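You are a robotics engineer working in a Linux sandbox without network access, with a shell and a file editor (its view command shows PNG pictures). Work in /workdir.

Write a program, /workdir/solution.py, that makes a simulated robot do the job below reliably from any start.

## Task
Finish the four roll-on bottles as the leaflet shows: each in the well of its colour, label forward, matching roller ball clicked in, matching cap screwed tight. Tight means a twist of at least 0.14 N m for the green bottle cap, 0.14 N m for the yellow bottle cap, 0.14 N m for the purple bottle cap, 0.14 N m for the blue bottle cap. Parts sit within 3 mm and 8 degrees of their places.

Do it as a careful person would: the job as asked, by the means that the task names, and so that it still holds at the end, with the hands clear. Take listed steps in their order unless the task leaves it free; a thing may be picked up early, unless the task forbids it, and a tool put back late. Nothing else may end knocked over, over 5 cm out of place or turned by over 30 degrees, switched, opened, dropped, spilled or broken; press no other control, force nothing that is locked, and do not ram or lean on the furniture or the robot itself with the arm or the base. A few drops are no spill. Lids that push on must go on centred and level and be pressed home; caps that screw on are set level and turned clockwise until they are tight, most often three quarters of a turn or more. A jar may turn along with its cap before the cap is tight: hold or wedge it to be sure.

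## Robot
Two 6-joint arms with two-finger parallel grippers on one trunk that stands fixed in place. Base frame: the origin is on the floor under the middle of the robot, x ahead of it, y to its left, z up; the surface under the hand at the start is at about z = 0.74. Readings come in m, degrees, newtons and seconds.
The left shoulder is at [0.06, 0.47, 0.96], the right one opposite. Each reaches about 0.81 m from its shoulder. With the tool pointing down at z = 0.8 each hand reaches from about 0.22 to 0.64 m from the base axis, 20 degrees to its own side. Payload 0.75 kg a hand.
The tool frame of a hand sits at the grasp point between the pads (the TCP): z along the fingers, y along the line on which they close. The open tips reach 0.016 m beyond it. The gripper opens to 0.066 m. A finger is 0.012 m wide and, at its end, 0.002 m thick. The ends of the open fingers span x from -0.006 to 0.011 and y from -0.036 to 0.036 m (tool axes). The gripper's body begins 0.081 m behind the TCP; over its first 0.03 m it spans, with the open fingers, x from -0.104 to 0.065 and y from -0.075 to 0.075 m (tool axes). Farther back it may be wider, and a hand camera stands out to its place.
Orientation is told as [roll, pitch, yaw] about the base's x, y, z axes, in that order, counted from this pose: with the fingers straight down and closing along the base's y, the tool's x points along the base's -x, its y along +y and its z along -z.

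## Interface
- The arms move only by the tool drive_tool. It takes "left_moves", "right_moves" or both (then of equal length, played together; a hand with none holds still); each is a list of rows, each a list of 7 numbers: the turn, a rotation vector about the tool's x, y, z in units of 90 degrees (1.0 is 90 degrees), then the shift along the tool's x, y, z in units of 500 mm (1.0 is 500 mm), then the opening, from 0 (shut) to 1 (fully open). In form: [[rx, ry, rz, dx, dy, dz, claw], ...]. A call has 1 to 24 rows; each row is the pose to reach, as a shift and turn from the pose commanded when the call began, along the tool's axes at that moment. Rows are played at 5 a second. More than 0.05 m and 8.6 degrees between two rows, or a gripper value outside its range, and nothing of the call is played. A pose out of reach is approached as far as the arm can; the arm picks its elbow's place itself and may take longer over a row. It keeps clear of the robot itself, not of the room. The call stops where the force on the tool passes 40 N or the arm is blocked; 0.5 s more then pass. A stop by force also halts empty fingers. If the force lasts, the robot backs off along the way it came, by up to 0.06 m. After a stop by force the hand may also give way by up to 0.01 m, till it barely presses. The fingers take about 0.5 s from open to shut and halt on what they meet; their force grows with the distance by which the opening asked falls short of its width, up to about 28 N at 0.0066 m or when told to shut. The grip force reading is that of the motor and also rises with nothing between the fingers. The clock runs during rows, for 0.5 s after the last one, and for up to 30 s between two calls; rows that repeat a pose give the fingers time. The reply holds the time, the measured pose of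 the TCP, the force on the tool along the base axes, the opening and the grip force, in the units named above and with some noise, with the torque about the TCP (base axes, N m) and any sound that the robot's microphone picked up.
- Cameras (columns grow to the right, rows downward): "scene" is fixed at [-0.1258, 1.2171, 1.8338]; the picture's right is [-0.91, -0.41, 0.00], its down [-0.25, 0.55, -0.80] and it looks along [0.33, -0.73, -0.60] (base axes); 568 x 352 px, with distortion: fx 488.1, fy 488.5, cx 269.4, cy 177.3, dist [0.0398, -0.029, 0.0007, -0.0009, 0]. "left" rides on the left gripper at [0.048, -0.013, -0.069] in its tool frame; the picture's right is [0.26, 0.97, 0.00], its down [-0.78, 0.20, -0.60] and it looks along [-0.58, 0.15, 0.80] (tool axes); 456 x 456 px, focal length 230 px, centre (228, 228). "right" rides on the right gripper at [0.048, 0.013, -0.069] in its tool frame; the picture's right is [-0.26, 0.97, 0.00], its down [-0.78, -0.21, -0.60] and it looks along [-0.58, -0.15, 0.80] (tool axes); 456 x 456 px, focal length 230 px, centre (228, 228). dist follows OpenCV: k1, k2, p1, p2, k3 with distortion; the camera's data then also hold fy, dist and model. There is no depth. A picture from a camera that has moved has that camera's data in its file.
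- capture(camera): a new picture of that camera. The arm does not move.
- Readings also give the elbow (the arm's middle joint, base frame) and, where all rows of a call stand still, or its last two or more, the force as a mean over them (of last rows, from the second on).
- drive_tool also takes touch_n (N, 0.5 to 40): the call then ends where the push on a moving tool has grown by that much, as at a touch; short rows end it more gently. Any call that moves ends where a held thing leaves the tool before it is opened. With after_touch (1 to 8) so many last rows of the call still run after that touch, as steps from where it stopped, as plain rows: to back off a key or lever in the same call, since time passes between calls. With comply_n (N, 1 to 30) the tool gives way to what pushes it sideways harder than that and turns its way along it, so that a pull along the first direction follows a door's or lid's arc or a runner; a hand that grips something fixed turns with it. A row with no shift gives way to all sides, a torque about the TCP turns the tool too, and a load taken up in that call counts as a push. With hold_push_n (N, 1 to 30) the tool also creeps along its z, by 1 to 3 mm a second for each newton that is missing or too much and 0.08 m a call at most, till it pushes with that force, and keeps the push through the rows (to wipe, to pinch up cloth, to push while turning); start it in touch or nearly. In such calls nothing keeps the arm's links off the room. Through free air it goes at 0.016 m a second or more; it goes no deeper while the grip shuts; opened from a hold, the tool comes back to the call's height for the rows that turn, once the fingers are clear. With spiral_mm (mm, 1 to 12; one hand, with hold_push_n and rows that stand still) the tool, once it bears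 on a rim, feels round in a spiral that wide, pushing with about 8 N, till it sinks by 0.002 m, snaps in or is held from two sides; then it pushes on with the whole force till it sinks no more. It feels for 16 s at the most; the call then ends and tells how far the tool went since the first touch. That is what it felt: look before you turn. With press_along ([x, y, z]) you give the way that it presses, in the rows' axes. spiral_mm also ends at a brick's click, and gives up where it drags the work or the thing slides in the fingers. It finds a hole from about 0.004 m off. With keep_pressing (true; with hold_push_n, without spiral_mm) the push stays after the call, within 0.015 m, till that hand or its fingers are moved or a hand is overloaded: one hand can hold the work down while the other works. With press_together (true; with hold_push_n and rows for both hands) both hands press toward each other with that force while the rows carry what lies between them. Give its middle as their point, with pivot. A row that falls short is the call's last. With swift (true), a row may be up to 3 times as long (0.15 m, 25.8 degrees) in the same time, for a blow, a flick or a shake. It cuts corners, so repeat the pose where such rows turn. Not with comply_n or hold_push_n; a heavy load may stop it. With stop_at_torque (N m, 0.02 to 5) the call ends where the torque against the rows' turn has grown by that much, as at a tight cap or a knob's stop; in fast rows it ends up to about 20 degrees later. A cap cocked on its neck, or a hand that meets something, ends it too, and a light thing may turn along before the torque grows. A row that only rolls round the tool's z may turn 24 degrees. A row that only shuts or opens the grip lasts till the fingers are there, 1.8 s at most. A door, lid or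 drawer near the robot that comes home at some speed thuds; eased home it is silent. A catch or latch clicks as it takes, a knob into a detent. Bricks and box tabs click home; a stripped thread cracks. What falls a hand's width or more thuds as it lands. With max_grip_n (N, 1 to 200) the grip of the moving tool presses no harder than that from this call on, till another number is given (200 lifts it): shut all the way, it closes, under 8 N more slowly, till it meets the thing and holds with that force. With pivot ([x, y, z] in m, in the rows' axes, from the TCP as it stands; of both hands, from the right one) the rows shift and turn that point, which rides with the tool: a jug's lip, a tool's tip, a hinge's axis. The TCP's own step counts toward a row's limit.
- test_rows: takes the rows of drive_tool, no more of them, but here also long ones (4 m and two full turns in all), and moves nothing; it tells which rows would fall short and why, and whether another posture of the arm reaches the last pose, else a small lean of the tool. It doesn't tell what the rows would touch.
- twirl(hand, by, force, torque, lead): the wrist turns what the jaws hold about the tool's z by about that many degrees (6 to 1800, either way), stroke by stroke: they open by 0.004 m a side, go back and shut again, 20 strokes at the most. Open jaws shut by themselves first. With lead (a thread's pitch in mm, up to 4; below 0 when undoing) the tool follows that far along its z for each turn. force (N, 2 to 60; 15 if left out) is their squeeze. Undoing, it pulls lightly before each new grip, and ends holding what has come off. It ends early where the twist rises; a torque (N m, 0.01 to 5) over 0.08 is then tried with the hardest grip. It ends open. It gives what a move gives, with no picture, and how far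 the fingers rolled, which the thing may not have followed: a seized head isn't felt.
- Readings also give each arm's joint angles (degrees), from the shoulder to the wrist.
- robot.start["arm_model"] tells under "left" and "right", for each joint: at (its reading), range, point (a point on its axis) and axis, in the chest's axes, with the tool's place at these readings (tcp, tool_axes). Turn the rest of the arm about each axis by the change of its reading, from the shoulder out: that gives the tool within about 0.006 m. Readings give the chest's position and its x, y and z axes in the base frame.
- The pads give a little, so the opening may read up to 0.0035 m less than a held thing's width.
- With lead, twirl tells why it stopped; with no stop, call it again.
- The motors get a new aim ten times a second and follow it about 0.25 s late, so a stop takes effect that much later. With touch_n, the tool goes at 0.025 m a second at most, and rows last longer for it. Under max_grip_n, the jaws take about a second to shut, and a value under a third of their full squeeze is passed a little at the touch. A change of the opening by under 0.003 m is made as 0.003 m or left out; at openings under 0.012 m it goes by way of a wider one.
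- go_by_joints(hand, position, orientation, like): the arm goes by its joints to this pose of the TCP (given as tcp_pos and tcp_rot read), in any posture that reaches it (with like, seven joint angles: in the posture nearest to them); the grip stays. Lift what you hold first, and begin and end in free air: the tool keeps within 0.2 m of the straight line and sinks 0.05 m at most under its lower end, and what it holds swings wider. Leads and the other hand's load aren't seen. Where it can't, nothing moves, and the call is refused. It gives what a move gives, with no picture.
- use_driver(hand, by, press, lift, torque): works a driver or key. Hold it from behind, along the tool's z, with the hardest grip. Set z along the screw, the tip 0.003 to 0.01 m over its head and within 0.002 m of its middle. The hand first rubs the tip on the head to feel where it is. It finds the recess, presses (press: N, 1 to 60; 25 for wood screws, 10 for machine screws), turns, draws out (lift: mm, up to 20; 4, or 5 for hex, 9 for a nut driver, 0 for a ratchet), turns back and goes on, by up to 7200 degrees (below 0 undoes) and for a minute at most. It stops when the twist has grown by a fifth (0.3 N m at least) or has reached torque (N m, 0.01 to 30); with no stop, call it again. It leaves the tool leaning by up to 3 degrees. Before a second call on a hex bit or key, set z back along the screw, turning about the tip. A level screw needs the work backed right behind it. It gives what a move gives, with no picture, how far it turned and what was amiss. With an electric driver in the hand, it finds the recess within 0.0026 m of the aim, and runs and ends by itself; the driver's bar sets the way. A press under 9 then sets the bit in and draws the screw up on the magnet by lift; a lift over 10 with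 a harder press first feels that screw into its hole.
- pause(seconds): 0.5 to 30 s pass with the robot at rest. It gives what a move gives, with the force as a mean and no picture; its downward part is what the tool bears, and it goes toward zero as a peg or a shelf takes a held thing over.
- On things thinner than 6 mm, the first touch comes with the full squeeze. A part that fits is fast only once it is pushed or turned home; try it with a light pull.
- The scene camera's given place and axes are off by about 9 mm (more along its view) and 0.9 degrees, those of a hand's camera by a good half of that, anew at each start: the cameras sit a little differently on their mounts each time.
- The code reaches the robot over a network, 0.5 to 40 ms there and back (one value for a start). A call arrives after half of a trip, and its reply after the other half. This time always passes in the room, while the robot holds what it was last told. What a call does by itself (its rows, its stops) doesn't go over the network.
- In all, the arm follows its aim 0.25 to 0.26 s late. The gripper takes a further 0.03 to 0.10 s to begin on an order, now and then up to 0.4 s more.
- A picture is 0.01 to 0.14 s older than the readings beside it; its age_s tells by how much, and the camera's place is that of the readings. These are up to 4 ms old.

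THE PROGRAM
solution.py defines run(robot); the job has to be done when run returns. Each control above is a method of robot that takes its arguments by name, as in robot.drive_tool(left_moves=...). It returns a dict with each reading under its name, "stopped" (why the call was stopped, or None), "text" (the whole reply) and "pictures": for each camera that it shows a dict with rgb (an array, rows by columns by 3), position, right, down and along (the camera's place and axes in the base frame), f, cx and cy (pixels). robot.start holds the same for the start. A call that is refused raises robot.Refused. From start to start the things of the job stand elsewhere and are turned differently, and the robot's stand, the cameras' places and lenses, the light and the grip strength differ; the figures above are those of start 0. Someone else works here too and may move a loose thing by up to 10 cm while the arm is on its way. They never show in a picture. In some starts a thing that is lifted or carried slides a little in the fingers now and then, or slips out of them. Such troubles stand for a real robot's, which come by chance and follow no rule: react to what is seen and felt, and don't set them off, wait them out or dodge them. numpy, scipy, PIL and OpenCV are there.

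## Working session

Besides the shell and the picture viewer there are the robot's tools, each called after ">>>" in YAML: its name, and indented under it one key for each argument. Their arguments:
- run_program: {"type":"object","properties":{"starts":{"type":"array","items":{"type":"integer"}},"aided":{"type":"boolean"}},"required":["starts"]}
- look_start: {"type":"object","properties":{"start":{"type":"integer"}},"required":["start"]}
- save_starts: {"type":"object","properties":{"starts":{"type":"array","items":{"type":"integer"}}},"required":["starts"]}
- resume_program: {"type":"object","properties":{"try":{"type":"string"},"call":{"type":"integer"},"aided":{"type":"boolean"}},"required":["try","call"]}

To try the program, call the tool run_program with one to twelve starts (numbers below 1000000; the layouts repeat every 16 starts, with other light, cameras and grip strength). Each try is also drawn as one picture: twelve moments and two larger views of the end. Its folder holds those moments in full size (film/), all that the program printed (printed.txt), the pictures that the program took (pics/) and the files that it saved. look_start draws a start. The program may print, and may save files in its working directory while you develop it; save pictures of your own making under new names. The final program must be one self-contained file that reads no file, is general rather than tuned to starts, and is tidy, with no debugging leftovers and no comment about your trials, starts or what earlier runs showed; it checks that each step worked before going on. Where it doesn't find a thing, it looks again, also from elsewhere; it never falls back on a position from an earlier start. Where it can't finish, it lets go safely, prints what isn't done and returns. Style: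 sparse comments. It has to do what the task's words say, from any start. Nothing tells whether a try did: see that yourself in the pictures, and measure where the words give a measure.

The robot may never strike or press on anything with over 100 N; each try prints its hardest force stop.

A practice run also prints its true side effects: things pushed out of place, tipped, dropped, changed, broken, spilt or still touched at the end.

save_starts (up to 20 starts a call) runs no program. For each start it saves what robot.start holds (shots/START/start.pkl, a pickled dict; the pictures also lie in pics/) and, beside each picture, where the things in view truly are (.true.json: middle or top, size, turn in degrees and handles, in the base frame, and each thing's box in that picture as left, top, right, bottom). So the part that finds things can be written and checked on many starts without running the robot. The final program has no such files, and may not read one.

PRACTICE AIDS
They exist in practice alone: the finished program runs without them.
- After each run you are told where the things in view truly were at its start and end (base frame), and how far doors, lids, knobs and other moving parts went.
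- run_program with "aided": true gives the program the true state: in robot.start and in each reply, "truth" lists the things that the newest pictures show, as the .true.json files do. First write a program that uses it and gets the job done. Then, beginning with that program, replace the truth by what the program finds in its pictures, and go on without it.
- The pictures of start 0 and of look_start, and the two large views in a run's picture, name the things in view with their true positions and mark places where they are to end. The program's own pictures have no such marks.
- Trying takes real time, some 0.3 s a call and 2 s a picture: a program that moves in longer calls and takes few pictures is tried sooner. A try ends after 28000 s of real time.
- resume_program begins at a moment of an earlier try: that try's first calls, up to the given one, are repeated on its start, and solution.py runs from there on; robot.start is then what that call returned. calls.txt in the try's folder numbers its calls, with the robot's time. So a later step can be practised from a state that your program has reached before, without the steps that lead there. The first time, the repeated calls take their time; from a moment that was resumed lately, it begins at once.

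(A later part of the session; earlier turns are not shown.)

```bash
cd /workdir && cat src/d_world.py
```

```text
# ---------------------------------------------------------------- the table and the arms' errors

ARM_ERRORS = np.concatenate([[2 * DEG] * 6, [5 * MM] * 3, [0.5 * DEG] * 3, [1.5 * MM] * 3, [0.6 * DEG] * 3])
VIEW_ERRORS = np.array([0.4 * MM] * 3 + [0.1 * DEG] * 3)
ON_TABLE = np.array([4 * MM, 4 * MM, 2 * MM, 1 * DEG, 1 * DEG, 15 * DEG])
CLOSE_UP = np.array([4 * MM, 4 * MM, 0.5 * MM, 0.4 * DEG, 0.4 * DEG, 15 * DEG])


class Sighting:
    """A thing's pose in one picture (camera frame), with the information that the picture gives on it."""

    def __init__(self, view, thing, T, information, pull):
        self.view, self.thing, self.T = view, thing, T
        values, vectors = np.linalg.eigh(information)
        keep = values > 1.
        self.root = np.sqrt(values[keep])[:, None] * vectors.T[keep]
        self.aim = vectors.T[keep] @ pull / np.sqrt(values[keep])


def bearing(hint, thing):
    """A hint as a sighting that tells only in which direction the thing lies."""
    camera = hint.view.camera
    height = GUESSES[hint.kind][1]
    spot = np.append(hint.place, TABLE + height)
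    own = PATCHES[COLOURS.index(hint.colour)].mean(0) if hint.kind == 'patch' else UP * height * (hint.kind == 'bottle')
    lever = thing.T[:3, :3] @ own
    ray = spot - camera[:3, 3]
    across = np.eye(3) - np.outer(unit(ray), unit(ray))
    J = across @ np.hstack([np.eye(3), np.cross(lever, np.eye(3))]) * hint.view.f / norm(ray) / 1.5
    return Sighting(hint.view, thing, inv(camera) @ pose(thing.T[:3, :3], spot - lever), J.T @ J * hint.weight, np.zeros(6))


def adjust(arms, sightings, rounds=6):
    """Finds the arms' errors and the things' places that agree best with all sightings."""
    things = list(dict.fromkeys(s.thing for s in sightings))
    views = list(dict.fromkeys(s.view for s in sightings))
    spreads = ([ARM_ERRORS] * len(arms) + [VIEW_ERRORS] * len(views) + [[0.1, 0.1, 1.]] * len(things))
    ends = np.cumsum([0] + [len(spread) for spread in spreads])
    slots = {key: np.arange(a, b) for key, a, b in zip(arms + views + things, ends, ends[1:])}
    prior = np.concatenate(spreads) ** -2.
    slack = {view: np.zeros(6) for view in views}
    for scale in np.geomspace(20, 3, rounds):
        H, g, cameras = np.diag(prior), np.zeros(len(prior)), {}
        for arm in arms:
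            g[slots[arm]] = -arm.errors * prior[slots[arm]]
        for view in views:
            g[slots[view]] = -slack[view] * prior[slots[view]]
            C = view.camera
            moved = [view.arm.tool_at(view.joints, 1e-5 * e) @ view.arm.mount for e in np.eye(len(ARM_ERRORS))]
            J = np.array([[*(M - C)[:3, 3], *(M[:3, :3] @ C[:3, :3].T)[[2, 0, 1], [1, 2, 0]]] for M in moved]).T / 1e-5
            cameras[view] = pose(turn(slack[view][3:]) @ C[:3, :3], C[:3, 3] + slack[view][:3]), np.hstack([J, np.eye(6)])
        for s in sightings:
            camera, J = cameras[s.view]
            seen = camera @ s.T
            spin = Rotation.from_matrix(s.thing.T[:3, :3] @ seen[:3, :3].T).as_rotvec()
            error = s.root @ np.concatenate([s.thing.place - seen[:3, 3], spin]) - s.aim
            lever = np.eye(6)
            lever[:3, 3:] = np.cross(seen[:3, 3] - camera[:3, 3], np.eye(3))
            A = s.root @ np.hstack([-lever @ J, np.eye(6)[:, [0, 1, 5]]])
            columns = np.concatenate([slots[s.view.arm], slots[s.view], slots[s.thing]])
            s.weight = 1 / (1 + error @ error / scale ** 2)
            H[np.ix_(columns, columns)] += s.weight * A.T @ A
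            g[columns] -= s.weight * A.T @ error
        step = np.linalg.solve(H, g)
        for arm in arms:
            arm.errors = arm.errors + step[slots[arm]]
        for view in views:
            slack[view] = slack[view] + step[slots[view]]
        for thing in things:
            x, y, yaw = step[slots[thing]]
            thing.T = pose(rot_z(yaw) @ thing.T[:3, :3], thing.place + [x, y, 0])


class World:
    def __init__(self, arms):
        self.arms = arms
        self.rack = Thing('rack')
        self.parts = {(kind, colour): Thing(kind, colour) for kind in ('bottle', 'roller', 'cap') for colour in COLOURS}

    def known(self):
        return [thing for thing in [self.rack, *self.parts.values()] if thing.state != 'lost']

    def covers(self, view, thing, T):
        """The fingers and the things that may hide the thing at T, in the camera frame."""
        back, shapes = inv(view.camera), view.fingers()
        middle = apply(back @ T, BODIES[thing.kind][0].mean(0))
        for other in self.known():
            if other.kind == thing.kind and other.colour == thing.colour:
                continue
            if other.kind == 'rack' and thing.kind == 'bottle' and thing.state == 'fitted':
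                shapes.append(apply(back @ T, box([-15, 15], [-15, 15], [0, RACK_TOP - WELL_FLOOR])))
                continue
            for shape in BODIES[other.kind]:
                points = apply(back @ other.T, shape)
                if other.kind == 'rack':
                    eye, spot = inv(back @ other.T)[:3, 3], apply(inv(other.T), T[:3, 3])
                    nearer = ((np.sign(spot[:2]) * (eye - spot)[:2] < 0) | (abs(spot[:2]) < [0.118, 0.038])).all()
                else:
                    nearer = thing.kind == 'rack' or norm(points.mean(0)) < norm(middle)
                if nearer:
                    shapes.append(points)
        return shapes

    def fit(self, view, thing, T=None, spread=ON_TABLE, search=0., axes=np.eye(3), across=(1, 1, 0)):
        """Fits the thing near the pose T (base frame) in one picture; None if it is out of view."""
        T = thing.T if T is None else T
        camera = view.camera
        guess = inv(camera) @ T
        middle = apply(guess, BODIES[thing.kind][0].mean(0))
        if middle[2] < 0.03 or not view.within(view.project(middle), -200 if thing.kind == 'rack' else -10):
            return None
        model, axes = thing.model(self.covers(view, thing, T)), camera[:3, :3].T @ axes
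        start = best_shift(view, model, guess, lattice(search * np.array(across), search / 6) @ axes.T) if search else None
        fit = Fit(view, model, guess, spread, axes, start)
        fit.pose = camera @ fit.T
        return fit

    def sight(self, view, thing):
        fit = self.fit(view, thing)
        if fit and fit.good > 0.6 and fit.seen > 25:
            return Sighting(view, thing, fit.T, fit.information, fit.pull)

    def support(self, views, thing):
        """How well the pictures bear out the thing's pose, and the pose refined."""
        total, shifts = 0., []
        for view in views:
            if norm(view.camera[:3, 3] - thing.place) < 0.45:
                fit = self.fit(view, thing, spread=ON_TABLE * 0.6)
                if fit and fit.good > 0.5:
                    weight = min(fit.seen, 70) / 70 * ramp(fit.good, 0.5, 0.9)
                    moved = Thing(thing.kind, T=fit.pose)
                    shifts.append([weight, *(moved.place - thing.place)[:2], wrap(moved.yaw - thing.yaw)])
                    total += weight
        if not total:
            return 0., thing.T
        x, y, yaw = np.average(np.array(shifts)[:, 1:], 0, np.array(shifts)[:, 0])
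        return total, resting(thing.kind, thing.place[0] + x, thing.place[1] + y, thing.yaw + yaw)

    def in_rack(self, place):
        return self.rack.T is not None and (abs(apply(inv(self.rack.T), [*place[:2], TABLE])[:2]) < [0.118, 0.038]).all()

    def rough_calibration(self, views):
        hints = [hint for view in views for hint in hints_in(view)]
        self.rack.T, patches = rack_from(hints, 0.03)
        sightings = [bearing(hint, self.rack) for hint in patches]
        for kind, colour in self.parts:
            own = [h for h in hints if (h.kind, h.colour) == (kind, colour) and not self.in_rack(h.place)]
            for group in clusters(own, 0.025)[:1]:
                thing = Thing(kind, colour, resting(kind, *group[0].place, 0))
                sightings += [bearing(hint, thing) for hint in group]
        adjust(self.arms, sightings)

    def discover(self, views, things, enough=0.9):
        """Looks for the things in the pictures, with nothing assumed of their places."""
        colours = [c for c in COLOURS if any(thing.colour in (c, None) for thing in things)]
        hints = [hint for view in views for hint in hints_in(view, colours)]
        for thing in things:
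            if thing.kind == 'rack':
                poses = [T for T in rack_from(hints, 0.008)[:1] if T is not None]
            else:
                rivals = [other.place[:2] for other in self.known() if other is not thing and other.kind != 'rack']
                own = [h for h in hints if (h.kind, h.colour) == (thing.kind, thing.colour) and not self.in_rack(h.place)
                       and all(norm(h.place - rival) > 0.012 for rival in rivals)]
                poses = []
                for group in clusters(own, 0.01)[:3]:
                    place = np.average([hint.place for hint in group], 0, [hint.weight for hint in group])
                    yaws = [hint.yaw for hint in sorted(group, key=lambda hint: -hint.weight)[:3]]
                    yaws += [yaws[0] + np.pi] * (thing.kind == 'roller')
                    poses += [resting(thing.kind, *place, yaw) for yaw in yaws]
            trials = [self.support(views, Thing(thing.kind, thing.colour, T)) for T in poses]
            support, T = max(trials, key=lambda trial: trial[0], default=(0, None))
            if support > enough:
                if thing.T is None or norm(thing.place - T[:3, 3]) > 3 * MM:
                    thing.T, thing.clues = T, []
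                thing.state = 'loose'

    def calibrate(self, views):
        for _ in range(2):
            sightings = [self.sight(view, thing) for view in views for thing in self.known()
                         if norm(view.camera[:3, 3] - thing.place) < 0.5]
            adjust(self.arms, [s for s in sightings if s])

    def read_clues(self, view, thing, fit=None):
        """Notes what the picture tells of a bottle's label or a cap's open end, and turns the pose to suit."""
        fit = fit or self.fit(view, thing, spread=ON_TABLE * 0.5)
        if thing.kind not in ('bottle', 'cap') or not fit or fit.good < 0.5:
            return
        hidden = view.mask(self.covers(view, thing, thing.T), 2).astype(np.float32)
        if thing.kind == 'cap':
            clue = opening_clue(view, thing, fit.T, hidden)
            clue = np.array([clue, -clue]) / 2
        else:
            clue = np.roll(label_clue(view, thing, fit.T, hidden), 1)
        thing.clues.append(clue)
        k = int(np.argmax(sum(thing.clues)))
        thing.clues = [np.roll(c, -k) for c in thing.clues]
        thing.T = thing.T @ pose(rot_x(k * np.pi) if thing.kind == 'cap' else rot_z(k * np.pi / 2))


def certainty(thing):
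    """By how much the thing's pose leads the best of its look-alikes."""
    if thing.kind not in ('bottle', 'cap'):
        return np.inf
    return sum(thing.clues)[0] - sum(thing.clues)[1:].max() if thing.clues else 0.
```

```bash
cd /workdir && cat src/e_arm.py src/f_plan.py
```

```text
# ---------------------------------------------------------------- an arm

OPEN = 0.066
ROW_SHIFT, ROW_TURN = 0.046, 8.2 * DEG
FRICTION = np.radians([0.1, 0.3, 0.45, 0.15, 0.18, 0.12])
GIVE = np.radians([0.4, 0.25, 0.33, 0.87, 0.36, 6.2])


def camera_pose(picture):
    axes = np.column_stack([picture['right'], picture['down'], picture['along']])
    return pose(Rotation.from_matrix(axes).as_matrix(), picture['position'])


def between(A, B, share):
    return A @ twist(untwist(inv(A) @ B) * share)


def steps(A, B, shift, spin=ROW_TURN):
    x = untwist(inv(A) @ B)
    count = int(np.ceil(max(norm(x[:3]) / shift, norm(x[3:]) / spin, 1e-6)))
    return [A @ twist(x * k / count) for k in range(1, count + 1)]


class Arm:
    """Moves in true poses: it allows for the errors of its readings and for its soft, rubbing joints."""

    def __init__(self, robot, side):
        self.robot, self.side = robot, side
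        self.shoulder = np.array(robot.start['chest position']) + [0.06, 0.47 * SIDES[side], 0]
        self.errors, self.mount = np.zeros(len(ARM_ERRORS)), MOUNTS[side]
        self.note(robot.start)
        self.told_mount = inv(self.read) @ camera_pose(robot.start['pictures'][side])
        self.aim, self.goal, self.in_step = self.read, self.joints, False
        self.way, self.trim, self.opening = np.zeros(6), np.zeros(6), OPEN
        self.held = self.grasp = None

    def note(self, reply):
        self.reply = reply
        R = Rotation.from_euler('xyz', reply[f'{self.side}_tcp_rot'], degrees=True).as_matrix() @ DOWN
        self.read = pose(R, reply[f'{self.side}_tcp_pos'])
        self.joints = backward(self.shoulder, self.read)
        self.width = reply[f'{self.side}_gripper_width']
        self.force = np.array(reply[f'{self.side}_ft_force'])
        self.torque = np.array(reply[f'{self.side}_wrist_torque'])

    def tool_at(self, joints, extra=0):
        e = self.errors + extra
        return shifted(twist(e[6:12]) @ forward(np.zeros(3), joints + e[:6])[0] @ twist(e[12:]), self.shoulder)

    def joints_for(self, T):
        e = self.errors
        return backward(np.zeros(3), inv(twist(e[6:12])) @ shifted(T, -self.shoulder) @ inv(twist(e[12:]))) - e[:6]

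    @property
    def tool(self):
        return self.tool_at(self.joints)

    def order(self, joints):
        """The pose to command so that the joints come to rest at these angles."""
        T, elbow = forward(np.zeros(3), joints)
        wrist, out = T[:3, 3] - T[:3, 2] * HAND, rot_z(joints[0])[:, 0]
        beyond = (1.25 * (wrist - elbow) + 0.072 * T[:3, 2]) @ out
        load = np.array([0, beyond + 2 * elbow @ out, beyond, 0, 0, 0])
        lag = self.way * (FRICTION + [0, 0.65 * DEG * abs(load[1]), 0, 0, 0, 0])
        return forward(self.shoulder, joints - load * np.radians([0, 1.45, 1.2, 0, 0, 0]) + lag + self.trim)[0]

    def play(self, aims, **options):
        """Commands the poses, one a row."""
        while aims:
            rows, turned, last = [], 0., self.aim
            for aim in aims[:24]:
                turned += norm(untwist(inv(last) @ aim)[3:])
                if turned > 170 * DEG:
                    break
                x, last = untwist(inv(self.aim) @ aim), aim
                rows.append([*map(float, x[3:] / (np.pi / 2)), *map(float, x[:3] / 0.5), self.opening / OPEN])
            self.note(self.robot.drive_tool(**{f'{self.side}_moves': rows}, **options))
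            self.aim, aims = last, aims[len(rows):]
            stopped = self.reply['stopped']
            if stopped:
                self.lose_step()
                self.note(self.robot.pause(seconds=1.))
            self.check_hold()
            if stopped:
                raise Trouble(f'the arm was stopped: {stopped}')

    def check_hold(self):
        thing = self.held
        if thing and self.width < WIDTHS[thing.kind] - 6 * MM:
            thing.T, thing.state = self.tool @ self.grasp, 'lost'
            self.held = self.grasp = None
            raise Changed(f'the {thing} slipped out of the fingers')

    def lose_step(self):
        """The robot has changed the commanded pose; it is guessed until the next free move resets it."""
        self.goal, self.trim, self.way = self.joints, np.zeros(6), np.zeros(6)
        self.aim, self.in_step = self.order(self.joints), False

    def regain_step(self, joints=None):
        self.goal = self.goal if joints is None else joints
        aim = self.order(self.goal)
        angles = np.insert(self.goal / DEG, 2, 0) * np.where([1, 0, 0, 0, 1, 0, 1], -SIDES[self.side], 1)
        rpy = Rotation.from_matrix(aim[:3, :3] @ DOWN).as_euler('xyz', degrees=True)
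        self.note(self.robot.go_by_joints(hand=self.side, position=aim[:3, 3].tolist(), orientation=rpy.tolist(),
                                          like=angles.tolist()))
        self.aim, self.in_step = aim, True

    def follow(self, path, shift=ROW_SHIFT, rest=1, **options):
        """Moves through a list of joint angles, with rows of at most shift."""
        aims, last = [self.aim], self.joints
        for joints in path:
            moves = abs(joints - last) > 0.04 * DEG
            self.way, last = np.where(moves, np.sign(joints - last), self.way), np.where(moves, joints, last)
            self.goal = joints
            aims += steps(aims[-1], self.order(joints), shift)
        self.play(aims[1:] + aims[-1:] * rest, **options)

    def line(self, start, end, shift=0.02):
        return [self.joints_for(T) for T in steps(start, end, shift)]

    def move(self, T, speed=0.1, rest=1, learn=False, **options):
        """Moves straight to T; with learn, later moves make up for what it then lacks."""
        self.follow(self.line(self.tool_at(self.goal), T, speed / 5), min(ROW_SHIFT, 0.4 * speed), rest, **options)
        if learn:
            self.trim = np.clip(self.trim + 0.7 * (self.goal - self.joints), -3 * DEG, 3 * DEG)

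    def jacobian(self, joints):
        T = self.tool_at(joints)
        moved = [self.tool_at(joints + 1e-6 * e) for e in np.eye(6)]
        return np.array([[*(M - T)[:3, 3], *(M[:3, :3] @ T[:3, :3].T)[[2, 0, 1], [1, 2, 0]]] for M in moved]).T / 1e-6

    def straining(self, T, push, point, torque=0.):
        """The joint angles to aim at so that the tool, held at T, pushes down on the point and twists about it."""
        joints, force = self.joints_for(T), -push * UP
        return joints + GIVE * (self.jacobian(joints).T @ [*force, *(np.cross(point - T[:3, 3], force) + torque * UP)])

    def press(self, T, push, point):
        self.follow([self.straining(T, push, point)], 0.005, 2)

    def heard(self, sound):
        return any(line.startswith('heard') and sound in line for line in self.reply['text'].splitlines())

    def open_to(self, width, rest=3, **options):
        self.opening = float(np.clip(width, 0, OPEN))
        self.play([self.aim] * rest, **options)

    def look(self):
        picture = self.robot.capture(camera=self.side)['pictures'][self.side]
        self.joints = backward(self.shoulder, camera_pose(picture) @ inv(self.told_mount))
        view = View(picture, self, self.joints, self.width)
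        if self.held:
            self.held.T = view.tool @ self.grasp
        return view


# ---------------------------------------------------------------- room to move

CELL, MAP_CORNER, MAP_SIZE = 0.005, np.array([0.2, -0.55]), (130, 220)
LOWEST = np.radians([-120, -90, 24, -160, 17, -166])
HIGHEST = np.radians([120, 68, 160, 160, 120, 166])


def shell(x, y, z, step):
    """Points on the faces of a box (mm)."""
    ticks = [np.linspace(a, b, int(np.ceil((b - a) / step)) + 1) for a, b in (x, y, z)]
    points = np.stack(np.meshgrid(*ticks), -1).reshape(-1, 3)
    return points[((points == points.min(0)) | (points == points.max(0))).any(1)] * MM


HAND_POINTS = np.vstack([shell([-25, 25], [-75, 75], [-105, -75], 25), shell([25, 66], [-24, 24], [-92, -60], 16),
                         shell([-110, -30], [-26, 26], [-135, -95], 27), shell([-32, 32], [-32, 32], [-235, -105], 33)])
FINGER_POINTS = np.vstack([np.linspace(a, b, 8) for a, b in (([-5, 0, 16], [-27, 5, -53]), ([10, 0, 16], [20, 4, -36]),
                                                             ([-5, 2, 16], [-27, 27, -53]), ([10, 2, 16], [20, 26, -36]),
                                                             ([3, 2, 16], [-3, 27, -45]))]
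                          + [shell([-27, 25], [5, 27], [-72, -45], 27) / MM]) * MM
PLATFORM = (pose(None, [0, 0, 0.6]), np.array([0.19, 0.7, 0.235]))


def bounds(T, shape):
    return T @ pose(None, (shape.max(0) + shape.min(0)) / 2), (shape.max(0) - shape.min(0)) / 2


class Room:
    """What stands on the table besides the job's things: tall boards, and a map of low things."""

    def __init__(self, world, views):
        cells = np.stack(np.meshgrid(*map(np.arange, MAP_SIZE), indexing='ij'), -1) * CELL + MAP_CORNER
        grid = np.dstack([cells, np.full(MAP_SIZE, TABLE)])
        odd, seen = np.zeros(MAP_SIZE), np.zeros(MAP_SIZE)
        for view in views:
            camera = view.camera
            back, points = inv(camera), apply(inv(camera), grid)
            uv = view.project(points)
            own = [apply(back @ thing.T, shape) for thing in world.known() for shape in BODIES[thing.kind]]
            hidden = view.mask(view.fingers() + own, 4).astype(np.float32)
            weight = (points[..., 2] > 0.02) * view.within(uv) * (sample(hidden, uv) < 0.1)
            weight = weight * ramp((camera[2, 3] - TABLE) / np.linalg.norm(points, axis=-1), 0.3, 0.55)
            u, v = view.wood - np.clip(view.wood - WOOD, -0.1, 0.1) * 0.7
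            foreign = np.maximum(ramp(u - view.u, 0.1, 0.2), ramp(abs(view.v - v), 0.3, 0.45))
            foreign = np.maximum(foreign, ramp(view.value, 45, 25))
            odd, seen = odd + weight * sample(foreign.astype(np.float32), uv), seen + weight
        taken = ((odd > 0.6 * seen) & (seen > 0.1)).astype(np.uint8)
        taken = cv2.morphologyEx(cv2.morphologyEx(taken, cv2.MORPH_OPEN, np.ones((2, 2))), cv2.MORPH_CLOSE, np.ones((3, 3)))
        for thing in world.known():
            corners = apply(thing.T, np.vstack(BODIES[thing.kind]))[:, :2]
            outline_cells = cv2.convexHull(np.round((corners - MAP_CORNER) / CELL).astype(np.int32)[:, ::-1].copy())
            cv2.fillConvexPoly(taken, outline_cells, 0)
            cv2.polylines(taken, [outline_cells], True, 0, 5)
        self.places = np.array([thing.place[:2] for thing in world.known()])
        taken[cells[..., 0] < self.places[:, 0].min()] = 0
        self.gap = cv2.distanceTransform(1 - taken, cv2.DIST_L2, 5) * CELL - CELL
        self.boxes = [PLATFORM]
        wide = cv2.morphologyEx(taken * (cells[..., 0] > 0.5), cv2.MORPH_OPEN, np.ones((3, 25)), borderValue=0)
        count, labels = cv2.connectedComponents(wide)
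        for k in range(1, count):
            front = cells[labels == k][:, 0].min()
            ys = cells[(labels == k) & (cells[..., 0] < front + 0.04)][:, 1]
            board = box([0, 150], [ys.min() / MM - 10, ys.max() / MM + 10], [0, 280])
            self.boxes.append(bounds(pose(rot_y(12 * DEG), [front - 0.005, 0, TABLE]), board))


class Obstacles:
    """Distances to the room and to all known things but those left out."""

    def __init__(self, world, without=()):
        boxes = world.room.boxes + [bounds(thing.T, shape) for thing in world.known()
                                    if thing not in without and thing.state != 'held'
                                    for shape in ([np.vstack(BODIES['roller'])] if thing.kind == 'roller'
                                                  else BODIES[thing.kind])]
        backs = np.array([inv(T) for T, _ in boxes])
        self.turns, self.shifts = backs[:, :3, :3].reshape(-1, 3).T, backs[:, :3, 3].ravel()
        self.halves = np.concatenate([half for _, half in boxes])
        self.gap = world.room.gap

    def distance(self, points):
        d = (abs(points @ self.turns + self.shifts) - self.halves).reshape(len(points), -1, 3)
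        outside = np.maximum(d, 0)
        squared = np.einsum('pbk,pbk->pb', outside, outside).min()
        nearest = np.sqrt(squared) if squared else d.max(2).min()
        i, j = np.clip(((points[:, :2] - MAP_CORNER) / CELL + 0.5).astype(int), 0, np.array(MAP_SIZE) - 1).T
        return min(nearest, np.maximum(self.gap[i, j], points[:, 2] - TABLE - 0.058).min())

    def body(self, T):
        points = apply(T, HAND_POINTS)
        return min(self.distance(points), points[:, 2].min() - TABLE)

    def fingers(self, T, width):
        return self.distance(apply(T, np.vstack(jaws(FINGER_POINTS, width))))

    def cost(self, T, width):
        """How cramped the hand is at T: 0 if free, infinite if it would touch."""
        body = self.body(T)
        fingers = self.fingers(T, width) if body > 0.003 else -1
        if fingers < -0.001:
            return np.inf
        return 5 * ramp(body, 0.022, 0.003) ** 3 + 6 * ramp(fingers, 0.01, -0.001) ** 3


def strain(joints):
    """How awkward a posture is: 0 if easy, infinite if out of reach."""
    if (joints < LOWEST).any() or (joints > HIGHEST).any():
        return np.inf
    q = joints / DEG
    return float(2 * ramp(q[2], 55, 24) ** 2 + 2 * ramp(q[4], 38, 17) ** 2 + ramp(abs(q[3]), 95, 160)
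                 + 3 * ramp(q[1], 56, 68) ** 2 + ramp(q[4], 105, 120)
                 + 0.5 * ramp(abs(q[5]), 130, 166) + ramp(q[2], 140, 160))


def posture_cost(arm, T, rise=0.05):
    """The strain at T and where the hand hovers above it."""
    low = arm.joints_for(T)
    cost = strain(low)
    if cost < np.inf:
        high = arm.joints_for(shifted(T, rise * UP))
        cost = max(cost, 0.7 * strain(high)) if abs(high - low).max() < 35 * DEG else np.inf
    return cost


def cheapest(options, first, second, tries=60):
    """The option with the least sum of two costs, as (cost, option); the second cost is slow to find."""
    best = (np.inf, None)
    ranked = sorted(((first(option), k) for k, option in enumerate(options)))
    for cost, k in ranked[:tries]:
        if cost >= best[0]:
            break
        cost += second(options[k])
        if cost < best[0]:
            best = (cost, options[k])
    return best


def joint_line(arm, start, end):
    count = int(np.ceil(abs(end - start).max() / (4 * DEG))) + 1
    dense = [start + (end - start) * k / count for k in range(count + 1)]
    poses = [forward(arm.shoulder, q)[0] for q in dense]
    rows = [max(norm(x[:3]) / ROW_SHIFT, norm(x[3:]) / ROW_TURN) for x in
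            (untwist(inv(A) @ B) for A, B in zip(poses, poses[1:]))]
    count = int(np.ceil(max(rows) * count * 1.1)) or 1
    return [start + (end - start) * k / count for k in range(1, count + 1)]


def raised(arm, T, height, inward):
    """Joint angles with the hand lifted from T to the height, and drawn toward the shoulder if need be."""
    toward = unit((arm.shoulder - T[:3, 3] + HAND * T[:3, 2]) * [1, 1, 0])
    for drawn in np.arange(inward, 0.3, 0.005):
        joints = arm.joints_for(shifted(T, UP * max(0, height - T[2, 3]) + drawn * toward))
        if joints[2] > LOWEST[2]:
            break
    return np.clip(joints, LOWEST - 5 * DEG, HIGHEST + 2 * DEG)


def route(arm, obstacles, T):
    """Legs of joint angles that take the hand, and what it holds, to T by way of free air."""
    here, start, end = arm.tool_at(arm.goal), arm.goal, arm.joints_for(T)
    load = apply(arm.grasp, np.vstack(BODIES[arm.held.kind])[::3]) if arm.held else np.zeros((1, 3))

    def room(P):
        points = np.vstack([apply(P, load), *apply(P, np.array(jaws(FINGER_POINTS, max(arm.width, arm.opening))))])
        return min(obstacles.body(P), obstacles.distance(points), points[:, 2].min() - TABLE)

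    def slack(joints):
        P = arm.tool_at(joints)
        away = [untwist(inv(E) @ P) for E in (here, T)]
        needed = [free - 0.002 + 0.25 * (norm(x[:3]) + 0.03 * norm(x[3:])) for free, x in zip(ends, away)]
        return room(P) - min(0.022, *needed)

    ends, best = (room(here), room(T)), (-0.014, None)
    for height, inward in sorted(itertools.product((0, 0.86, 0.89, 0.92, 0.96, 1.), (0, 0.05, 0.11)),
                                 key=lambda o: max(o[0], 0.85) + 1.5 * o[1]):
        stops = [start, raised(arm, here, height, inward), raised(arm, T, height, inward), end]
        if inward:
            stops[1:3] = [raised(arm, here, min(height, 0.89), 0), *stops[1:3], raised(arm, T, min(height, 0.89), 0)]
        stops = stops[:1] + [b for a, b in zip(stops, stops[1:-1]) if min(abs(b - a).max(), abs(b - end).max()) > DEG] + [end]
        legs = [joint_line(arm, a, b) for a, b in zip(stops, stops[1:])]
        path = [start] + sum(legs, [])
        worst = min(min(slack((a + b) / 2), slack(b)) for a, b in zip(path, path[1:]))
        if worst > best[0]:
            best = (worst, legs)
        if worst >= 0:
            break
    if best[1] is None:
        raise Trouble('no free way for the arm')
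    return best[1]


def viewpoint(arms, obstacles, spot, wish, distance, busy):
    """An arm and a tool pose from which the camera sees the spot; wish rates the direction to the camera."""
    options = []
    for arm, yaw, lean, far in itertools.product(arms, np.arange(0, 360, 20) * DEG, np.radians([-10, 5, 20, 35]),
                                                 (distance, 1.4 * distance)):
        R = facing(yaw, lean)
        sight = R @ unit([-0.36, 0, 0.93])
        T = pose(R, spot - sight * far - R @ arm.mount[:3, 3])
        if strain(arm.joints_for(T)) < np.inf:
            options.append((arm, T, wish(-sight) + (far - distance) * 20 + 0.5 * (arm is not busy)))
    _, best = cheapest(options, lambda o: posture_cost(*o[:2], 0.02) + o[2] + 0.3 * abs(o[0].joints_for(o[1]) - o[0].goal).max(),
                       lambda o: obstacles.cost(shifted(o[1], -0.012 * UP), OPEN))
    if best is None:
        raise Trouble('no place to look from')
    return best[:2]
```

```bash
cd /workdir && cat src/g_grips.py src/h_hands.py
```

```text
# ---------------------------------------------------------------- choosing grips

PAD = 3 * MM
TIPS = np.array([[-1.5, 1, 14.3], [8.1, 2, 16]]) * MM
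WIDER_TO_TAKE, WIDER_TO_LEAVE = 13 * MM, 9 * MM
SEAT_HEIGHTS = {'roller': BOTTLE_HEIGHT + 3.67, 'cap': BOTTLE_HEIGHT + 6}


class Grip:
    """The pads on a point of a thing, with the tips reaching drop below it; grasp is the thing's pose in the hand."""

    def __init__(self, thing, point, R, drop, width, cost, family=None):
        tips = np.vstack(jaws(TIPS, width + WIDER_TO_TAKE)) - [PAD, 0, 0]
        crossing = ((tips @ -R[2]).max() - drop) / -R[2, 2]
        self.grasp = inv(pose(R, point - R @ [PAD, 0, crossing])) @ thing.T
        self.width, self.family = width, family
        self.cost = cost + 3 * ramp(crossing, 9.5 * MM, 13.5 * MM) if crossing < 13.5 * MM else np.inf


def grips(thing):
    """The ways to take a loose thing; those of a family seat it alike, those of none cannot seat it."""
    width = WIDTHS[thing.kind]
    if thing.kind == 'bottle':
        return [Grip(thing, thing.place + 44 * MM * UP, facing(thing.yaw + k * np.pi / 2, lean * DEG), 14 * MM, width,
                     ramp(abs(lean), 20, 60) + 2 * ramp(lean, 0, -15), (k, lean)) for k in range(4) for lean in range(-50, 61, 5)]
    point = apply(thing.T, UP * MM * 6)
    drop = point[2] - TABLE - (1.5 if thing.kind == 'roller' else 2.5) * MM
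    found = [Grip(thing, point, facing(thing.yaw + k * np.pi, lean * DEG, roll * DEG), drop, width,
                  2 * ramp(abs(lean), 35, 60) + abs(roll) / 20, (k, lean))
             for k in range(2) for lean in range(-50, 51, 5) for roll in (0, -10, 10, -20, 20)]
    if thing.kind == 'roller':
        found += [Grip(thing, thing.place, facing(thing.yaw + k * np.pi / 2, lean * DEG), drop, 23 * MM, 2.5)
                  for k in (1, 3) for lean in range(-50, 51, 5)]
    return [grip for grip in found if grip.cost < np.inf]


def well(world, colour):
    return world.rack.T @ pose(None, np.array([(COLOURS.index(colour) - 1.5) * PITCH, WELL_Y, WELL_FLOOR]) * MM)


def seats(world, thing):
    """The poses in which the thing may end."""
    if thing.kind == 'bottle':
        return [well(world, thing.colour)]
    top = world.parts['bottle', thing.colour].place + SEAT_HEIGHTS[thing.kind] * MM * UP
    return [pose(rot_z(spin), top) for spin in np.arange(0, 360, 10) * DEG]


def above_seat(world, thing):
    return Obstacles(world, [world.parts[kind, thing.colour] for kind in ('bottle', 'roller', thing.kind)
                             if thing.kind != 'bottle' or kind == 'bottle'])


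def seating(world, thing, arm, grasp, obstacles):
    """The cost and the pose of the thing's best seat when it is held so."""
    targets, back = seats(world, thing), inv(grasp)
    lean = np.arccos(-(targets[0] @ back)[2, 2])
    if lean > 88 * DEG:
        return np.inf, None
    cost, target = cheapest(targets, lambda T: posture_cost(arm, T @ back),
                            lambda T: obstacles.cost(T @ back, WIDTHS[thing.kind] + WIDER_TO_LEAVE))
    return cost + 1.5 * ramp(lean, 50 * DEG, 75 * DEG) + 4 * ramp(lean, 72 * DEG, 82 * DEG), target


def free_spots(world, obstacles):
    """Places on the table, among those of the parts, where a thing may be put down for a new grip."""
    hull = cv2.convexHull(world.room.places.astype(np.float32))
    spots = []
    for x, y in itertools.product(np.arange(0.28, 0.52, 0.02), np.arange(-0.3, 0.31, 0.02)):
        if cv2.pointPolygonTest(hull, (x, y), True) > 0.015:
            free = obstacles.distance(np.array([[x, y, TABLE + 0.01]]))
            if free > 0.032:
                spots.append((min(free, 0.065), np.array([x, y])))
    chosen = []
    for _, spot in sorted(spots, key=lambda s: abs(s[1][0] - 0.38) * 0.1 + abs(s[1][1]) * 0.03 - s[0]):
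        if all(norm(spot - other) > 0.06 for other in chosen):
            chosen.append(spot)
    return chosen[:10]


class Planner:
    """Finds which arm takes a thing with which grip, and where it puts it."""

    def __init__(self, world, thing):
        self.world, self.thing = world, thing
        self.around = Obstacles(world, [thing])
        self.ways = [(arm, grip) for arm in world.arms for grip in grips(thing)]
        self.takes = np.array([self.taking(arm, grip, thing.T) for arm, grip in self.ways])

    def taking(self, arm, grip, T):
        tool = T @ inv(grip.grasp)
        cost = grip.cost + posture_cost(arm, tool)
        return cost + self.around.cost(tool, grip.width + WIDER_TO_TAKE) if cost < np.inf else cost

    def choose(self, detour):
        """(arm, grip, spot): the spot is None if the grip takes the thing to its seat; detour is a spot's cost."""
        ends, above = {}, above_seat(self.world, self.thing)
        for arm, grip in self.ways:
            if grip.family and (arm, grip.family) not in ends:
                ends[arm, grip.family] = seating(self.world, self.thing, arm, grip.grasp, above)[0]
        ends = np.array([ends.get((arm, grip.family), np.inf) for arm, grip in self.ways])
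        ends[ends > 5] = np.inf
        k = int(np.argmin(self.takes + ends))
        cost, choice = self.takes[k] + ends[k], (*self.ways[k], None)
        if cost > detour:
            cost, choice = min((cost, choice), self.by_way_of_spot(ends, detour, cost), key=lambda o: o[0])
        if cost == np.inf:
            raise Trouble(f'no way to reach the {self.thing}')
        return choice

    def by_way_of_spot(self, ends, detour, limit):
        def unlike(costs):
            kept = []
            for k in np.argsort(costs + [0.01 * grip.cost for _, grip in self.ways]):
                arm, grip = self.ways[k]
                if costs[k] < np.inf and all(arm is not a or norm(untwist(grip.grasp @ inv(g.grasp))[3:]) > 24 * DEG
                                             for _, a, g in kept):
                    kept.append((costs[k], arm, grip))
            return kept[:10]

        def best(options, T, limit):
            found = (limit, None)
            for cost, arm, grip in options:
                if cost + grip.cost < found[0]:
                    found = min(found, (cost + self.taking(arm, grip, T), (arm, grip)), key=lambda o: o[0])
            return found

        firsts, seconds, choice = unlike(self.takes), unlike(ends), None
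        for spot in free_spots(self.world, self.around):
            for yaw in np.arange(0, 360, 20) * DEG:
                T = resting(self.thing.kind, *spot, yaw)
                second, way = best(seconds, T, limit - detour)
                if way:
                    first, way = best(firsts, T, 2 * (limit - detour - second))
                if way:
                    limit, choice = detour + first / 2 + second, (*way, T)
        return limit if choice else np.inf, choice


def boxed_in(world, thing):
    """Whether the thing would be hard to take once the bottles stand in the rack."""
    bottles = [world.parts['bottle', colour] for colour in COLOURS]
    now = [bottle.T for bottle in bottles]
    for bottle in bottles:
        bottle.T = shifted(well(world, bottle.colour), 0.015 * UP)
    later = Planner(world, thing).takes.min()
    for bottle, T in zip(bottles, now):
        bottle.T = T
    return later > 3 and later > Planner(world, thing).takes.min() + 1


# ---------------------------------------------------------------- looking, taking and putting down

SURVEY = ((0.30, 0.28, 0.94, 0, -10), (0.43, 0.29, 0.93, 10, 10), (0.47, 0.30, 0.92, 50, 20), (0.41, 0.13, 0.93, 80, 0),
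          (0.30, 0.12, 0.93, 95, 10), (0.43, 0.08, 0.93, 0, 15), (0.36, 0.12, 0.93, 0, 50), (0.29, 0.04, 0.94, 0, 0),
          (0.42, 0.22, 0.93, -90, 10), (0.47, 0.20, 0.93, -100, 45), (0.47, 0.22, 0.93, -165, -10))
IN_HAND = np.array([0.3 * MM, 0.3 * MM, 0.3 * MM, 0.7 * DEG, 0.4 * DEG, 0.7 * DEG])
SLID = np.array([4 * MM, 0.5 * MM, 4 * MM, 1 * DEG, 0.7 * DEG, 1 * DEG])
SWUNG = np.array([4 * MM, 0.5 * MM, 4 * MM, 3 * DEG, 12 * DEG, 3 * DEG])


class Hands:
    def __init__(self, robot):
        self.robot = robot
        self.arms = [Arm(robot, side) for side in SIDES]
        self.world = World(self.arms)

    def rest_pose(self, arm):
        return pose(DOWN, [0.27, 0.45 * SIDES[arm.side], 1.02])

    def survey(self):
        """Pictures the table from all round, and finds from that the things and the arms' own errors."""
        world, views = self.world, []
        for arm in self.arms:
            arm.regain_step(arm.joints_for(self.rest_pose(arm)))
        for arm in self.arms:
            sign, own = SIDES[arm.side], []
            for x, y, z, yaw, lean in SURVEY:
                T = pose(facing(yaw * sign * DEG, lean * DEG), [x, y * sign, z])
                arm.follow(joint_line(arm, arm.goal, arm.joints_for(T)), rest=2)
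                own.append(arm.look())
            arm.follow(joint_line(arm, arm.goal, arm.joints_for(self.rest_pose(arm))))
            arm.mount, _ = find_mount(own, arm.side)
            views += own
        world.rough_calibration(views)
        world.discover(views, [world.rack, *world.parts.values()])
        world.calibrate(views)
        for thing, view in itertools.product(world.known(), views):
            world.read_clues(view, thing)
        world.room = Room(world, views)
        self.busy = None

    def travel(self, arm, T, without=()):
        """Takes the hand to T through free air, after the other hand has made room."""
        if self.busy not in (None, arm):
            self.park()
        self.busy = arm
        legs = route(arm, Obstacles(self.world, without), T)
        if not arm.in_step:
            if len(legs) > 1:
                arm.follow(legs.pop(0), 0.03)
            arm.regain_step()
        arm.trim = np.zeros(6)
        arm.follow([joints for leg in legs for joints in leg + leg[-1:] * 2], rest=0)

    def park(self):
        if self.busy:
            self.travel(self.busy, self.rest_pose(self.busy))
            self.busy = None

    def look_at(self, spot, wish, distance):
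        arm, T = viewpoint(self.arms, Obstacles(self.world), spot, wish, distance, self.busy)
        if not arm.held:
            arm.opening = OPEN
        self.travel(arm, T)
        return arm.look()

    def refit(self, view, thing, search=6 * MM):
        """Measures a thing on the table anew; returns its pose as this picture has it, or None."""
        for reach in (0, search):
            fit = self.world.fit(view, thing, spread=CLOSE_UP, search=reach)
            if fit and fit.good > 0.6 and fit.seen > 40:
                seen = Thing(thing.kind, T=fit.pose)
                thing.T = resting(thing.kind, *seen.place[:2], seen.yaw)
                self.world.read_clues(view, thing, fit)
                return pose(thing.T[:3, :3], seen.place)

    def find(self, thing, views=()):
        """Searches for a thing, from its last known place outward."""
        last = np.array([0.42, 0.]) if thing.T is None else thing.place[:2]
        spots = sorted(itertools.product((0.3, 0.44, 0.58), np.linspace(-0.32, 0.32, 5)), key=lambda spot: norm(spot - last))
        thing.state, views = 'lost', list(views)
        for spot in [None, last, *spots]:
            if spot is not None:
                try:
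                    views.append(self.look_at(np.append(spot, TABLE), lambda eye: 3 * (1 - eye[2]), 0.21))
                except Trouble:
                    continue
            self.world.discover(views[-4:], [thing], 0.6)
            if thing.state == 'loose':
                for view in views:
                    self.world.read_clues(view, thing)
                return
        raise Trouble(f'the {thing} cannot be found')

    def examine(self, thing):
        """Looks until it is sure where a bottle's label or a cap's open end is."""
        tried = []
        for _ in range(6):
            if certainty(thing) >= 1:
                return
            if thing.kind == 'bottle':
                sides, spot = [thing.T[:3, :3] @ rot_z((k - 1) * np.pi / 2)[:, 0] for k in range(4)], thing.place + 0.03 * UP
                odds = np.exp(2 * sum(thing.clues, np.zeros(4)))
            else:
                sides, spot, odds = [thing.T[:3, 2], -thing.T[:3, 2]], thing.place, np.ones(2)
            others = Obstacles(self.world, [thing])

            def wish(eye):
                gain = odds @ ramp(np.array(sides) @ eye, 0.25, 0.5 if thing.kind == 'bottle' else 0.75) / odds.max()
                hidden = others.distance(spot + np.outer(np.arange(0.02, 0.12, 0.01), eye)) < 0.008
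                return 5 * (2 - gain) + 5 * hidden + 3 * sum(eye @ old > 0.9 for old in tried)

            view = self.look_at(spot, wish, 0.125)
            tried.append(unit(view.camera[:3, 3] - spot))
            if self.refit(view, thing) is None:
                self.find(thing, [view])
        if certainty(thing) <= 0:
            raise Trouble(f'cannot tell which way the {thing} faces')

    def feel_in_hand(self, arm, view):
        """Measures how the held thing sits in the fingers; returns whether it was seen there."""
        thing, tool = arm.held, view.tool
        fits = [self.world.fit(view, thing, tool @ arm.grasp, spread, reach, tool[:3, :3], (1, 0, 1))
                for spread, reach in ((IN_HAND, 0), (SLID, 9 * MM), (SWUNG, 9 * MM))]
        scores = [fit.good - 0.1 * k if fit and fit.seen > 30 else 0 for k, fit in enumerate(fits)]
        if max(scores) > 0.5:
            thing.T = fits[int(np.argmax(scores))].pose
            arm.grasp = inv(tool) @ thing.T
        return max(scores) > 0.5

    def take(self, arm, thing, grip):
        arm.opening = OPEN
        planned = thing.T
        self.travel(arm, shifted(planned @ inv(grip.grasp), 0.05 * UP))
        view = arm.look()
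        seen = self.refit(view, thing)
        if seen is None:
            self.find(thing, [view])
        if seen is None or norm(untwist(inv(planned) @ thing.T)[3:]) > 12 * DEG:
            raise Changed(f'the {thing} has moved')
        arm.opening = grip.width + WIDER_TO_TAKE
        tool = seen @ inv(grip.grasp)
        arm.move(shifted(tool, 0.025 * UP), learn=True)
        arm.move(shifted(tool, 0.008 * UP), 0.05, learn=True)
        arm.move(tool, 0.04)
        arm.open_to(0, 1)
        if not grip.width - 5 * MM < arm.width < grip.width + 4 * MM:
            arm.open_to(grip.width + WIDER_TO_TAKE)
            arm.move(shifted(tool, 0.05 * UP))
            raise Changed(f'the fingers missed the {thing}')
        missed_by = (inv(arm.tool) @ seen - grip.grasp)[:3, 3]
        arm.held, arm.grasp, thing.state = thing, shifted(grip.grasp, missed_by * [1, 0, 1]), 'held'
        arm.move(shifted(tool, 0.04 * UP))
        self.feel_in_hand(arm, arm.look())

    def let_go(self, arm, rise=0.05):
        thing, tool = arm.held, arm.tool
        thing.T = tool @ arm.grasp
        thing.state, arm.held, arm.grasp = 'loose', None, None
        arm.open_to(arm.width + 2 * MM + WIDER_TO_LEAVE, 1)
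        arm.move(shifted(tool, rise * UP))

    def put_down(self, arm, spot):
        thing = arm.held
        tool = spot @ inv(arm.grasp)
        self.travel(arm, shifted(tool, 0.04 * UP))
        arm.move(shifted(tool, 0.012 * UP), learn=True)
        arm.move(shifted(tool, -0.001 * UP), 0.04)
        self.let_go(arm)
        thing.T = resting(thing.kind, *thing.place[:2], thing.yaw)

    def fetch(self, thing):
        """Takes the thing so that it can be seated, by way of the table if need be; returns the arm."""
        detour = 2.5
        for _ in range(8):
            if thing.state == 'lost':
                self.find(thing)
            self.examine(thing)
            arm, grip, spot = Planner(self.world, thing).choose(detour)
            try:
                self.take(arm, thing, grip)
                if spot is None:
                    return arm
                self.put_down(arm, spot)
                detour += 2
            except Changed as change:
                print(change)
        raise Trouble(f'no good grip on the {thing}')
```

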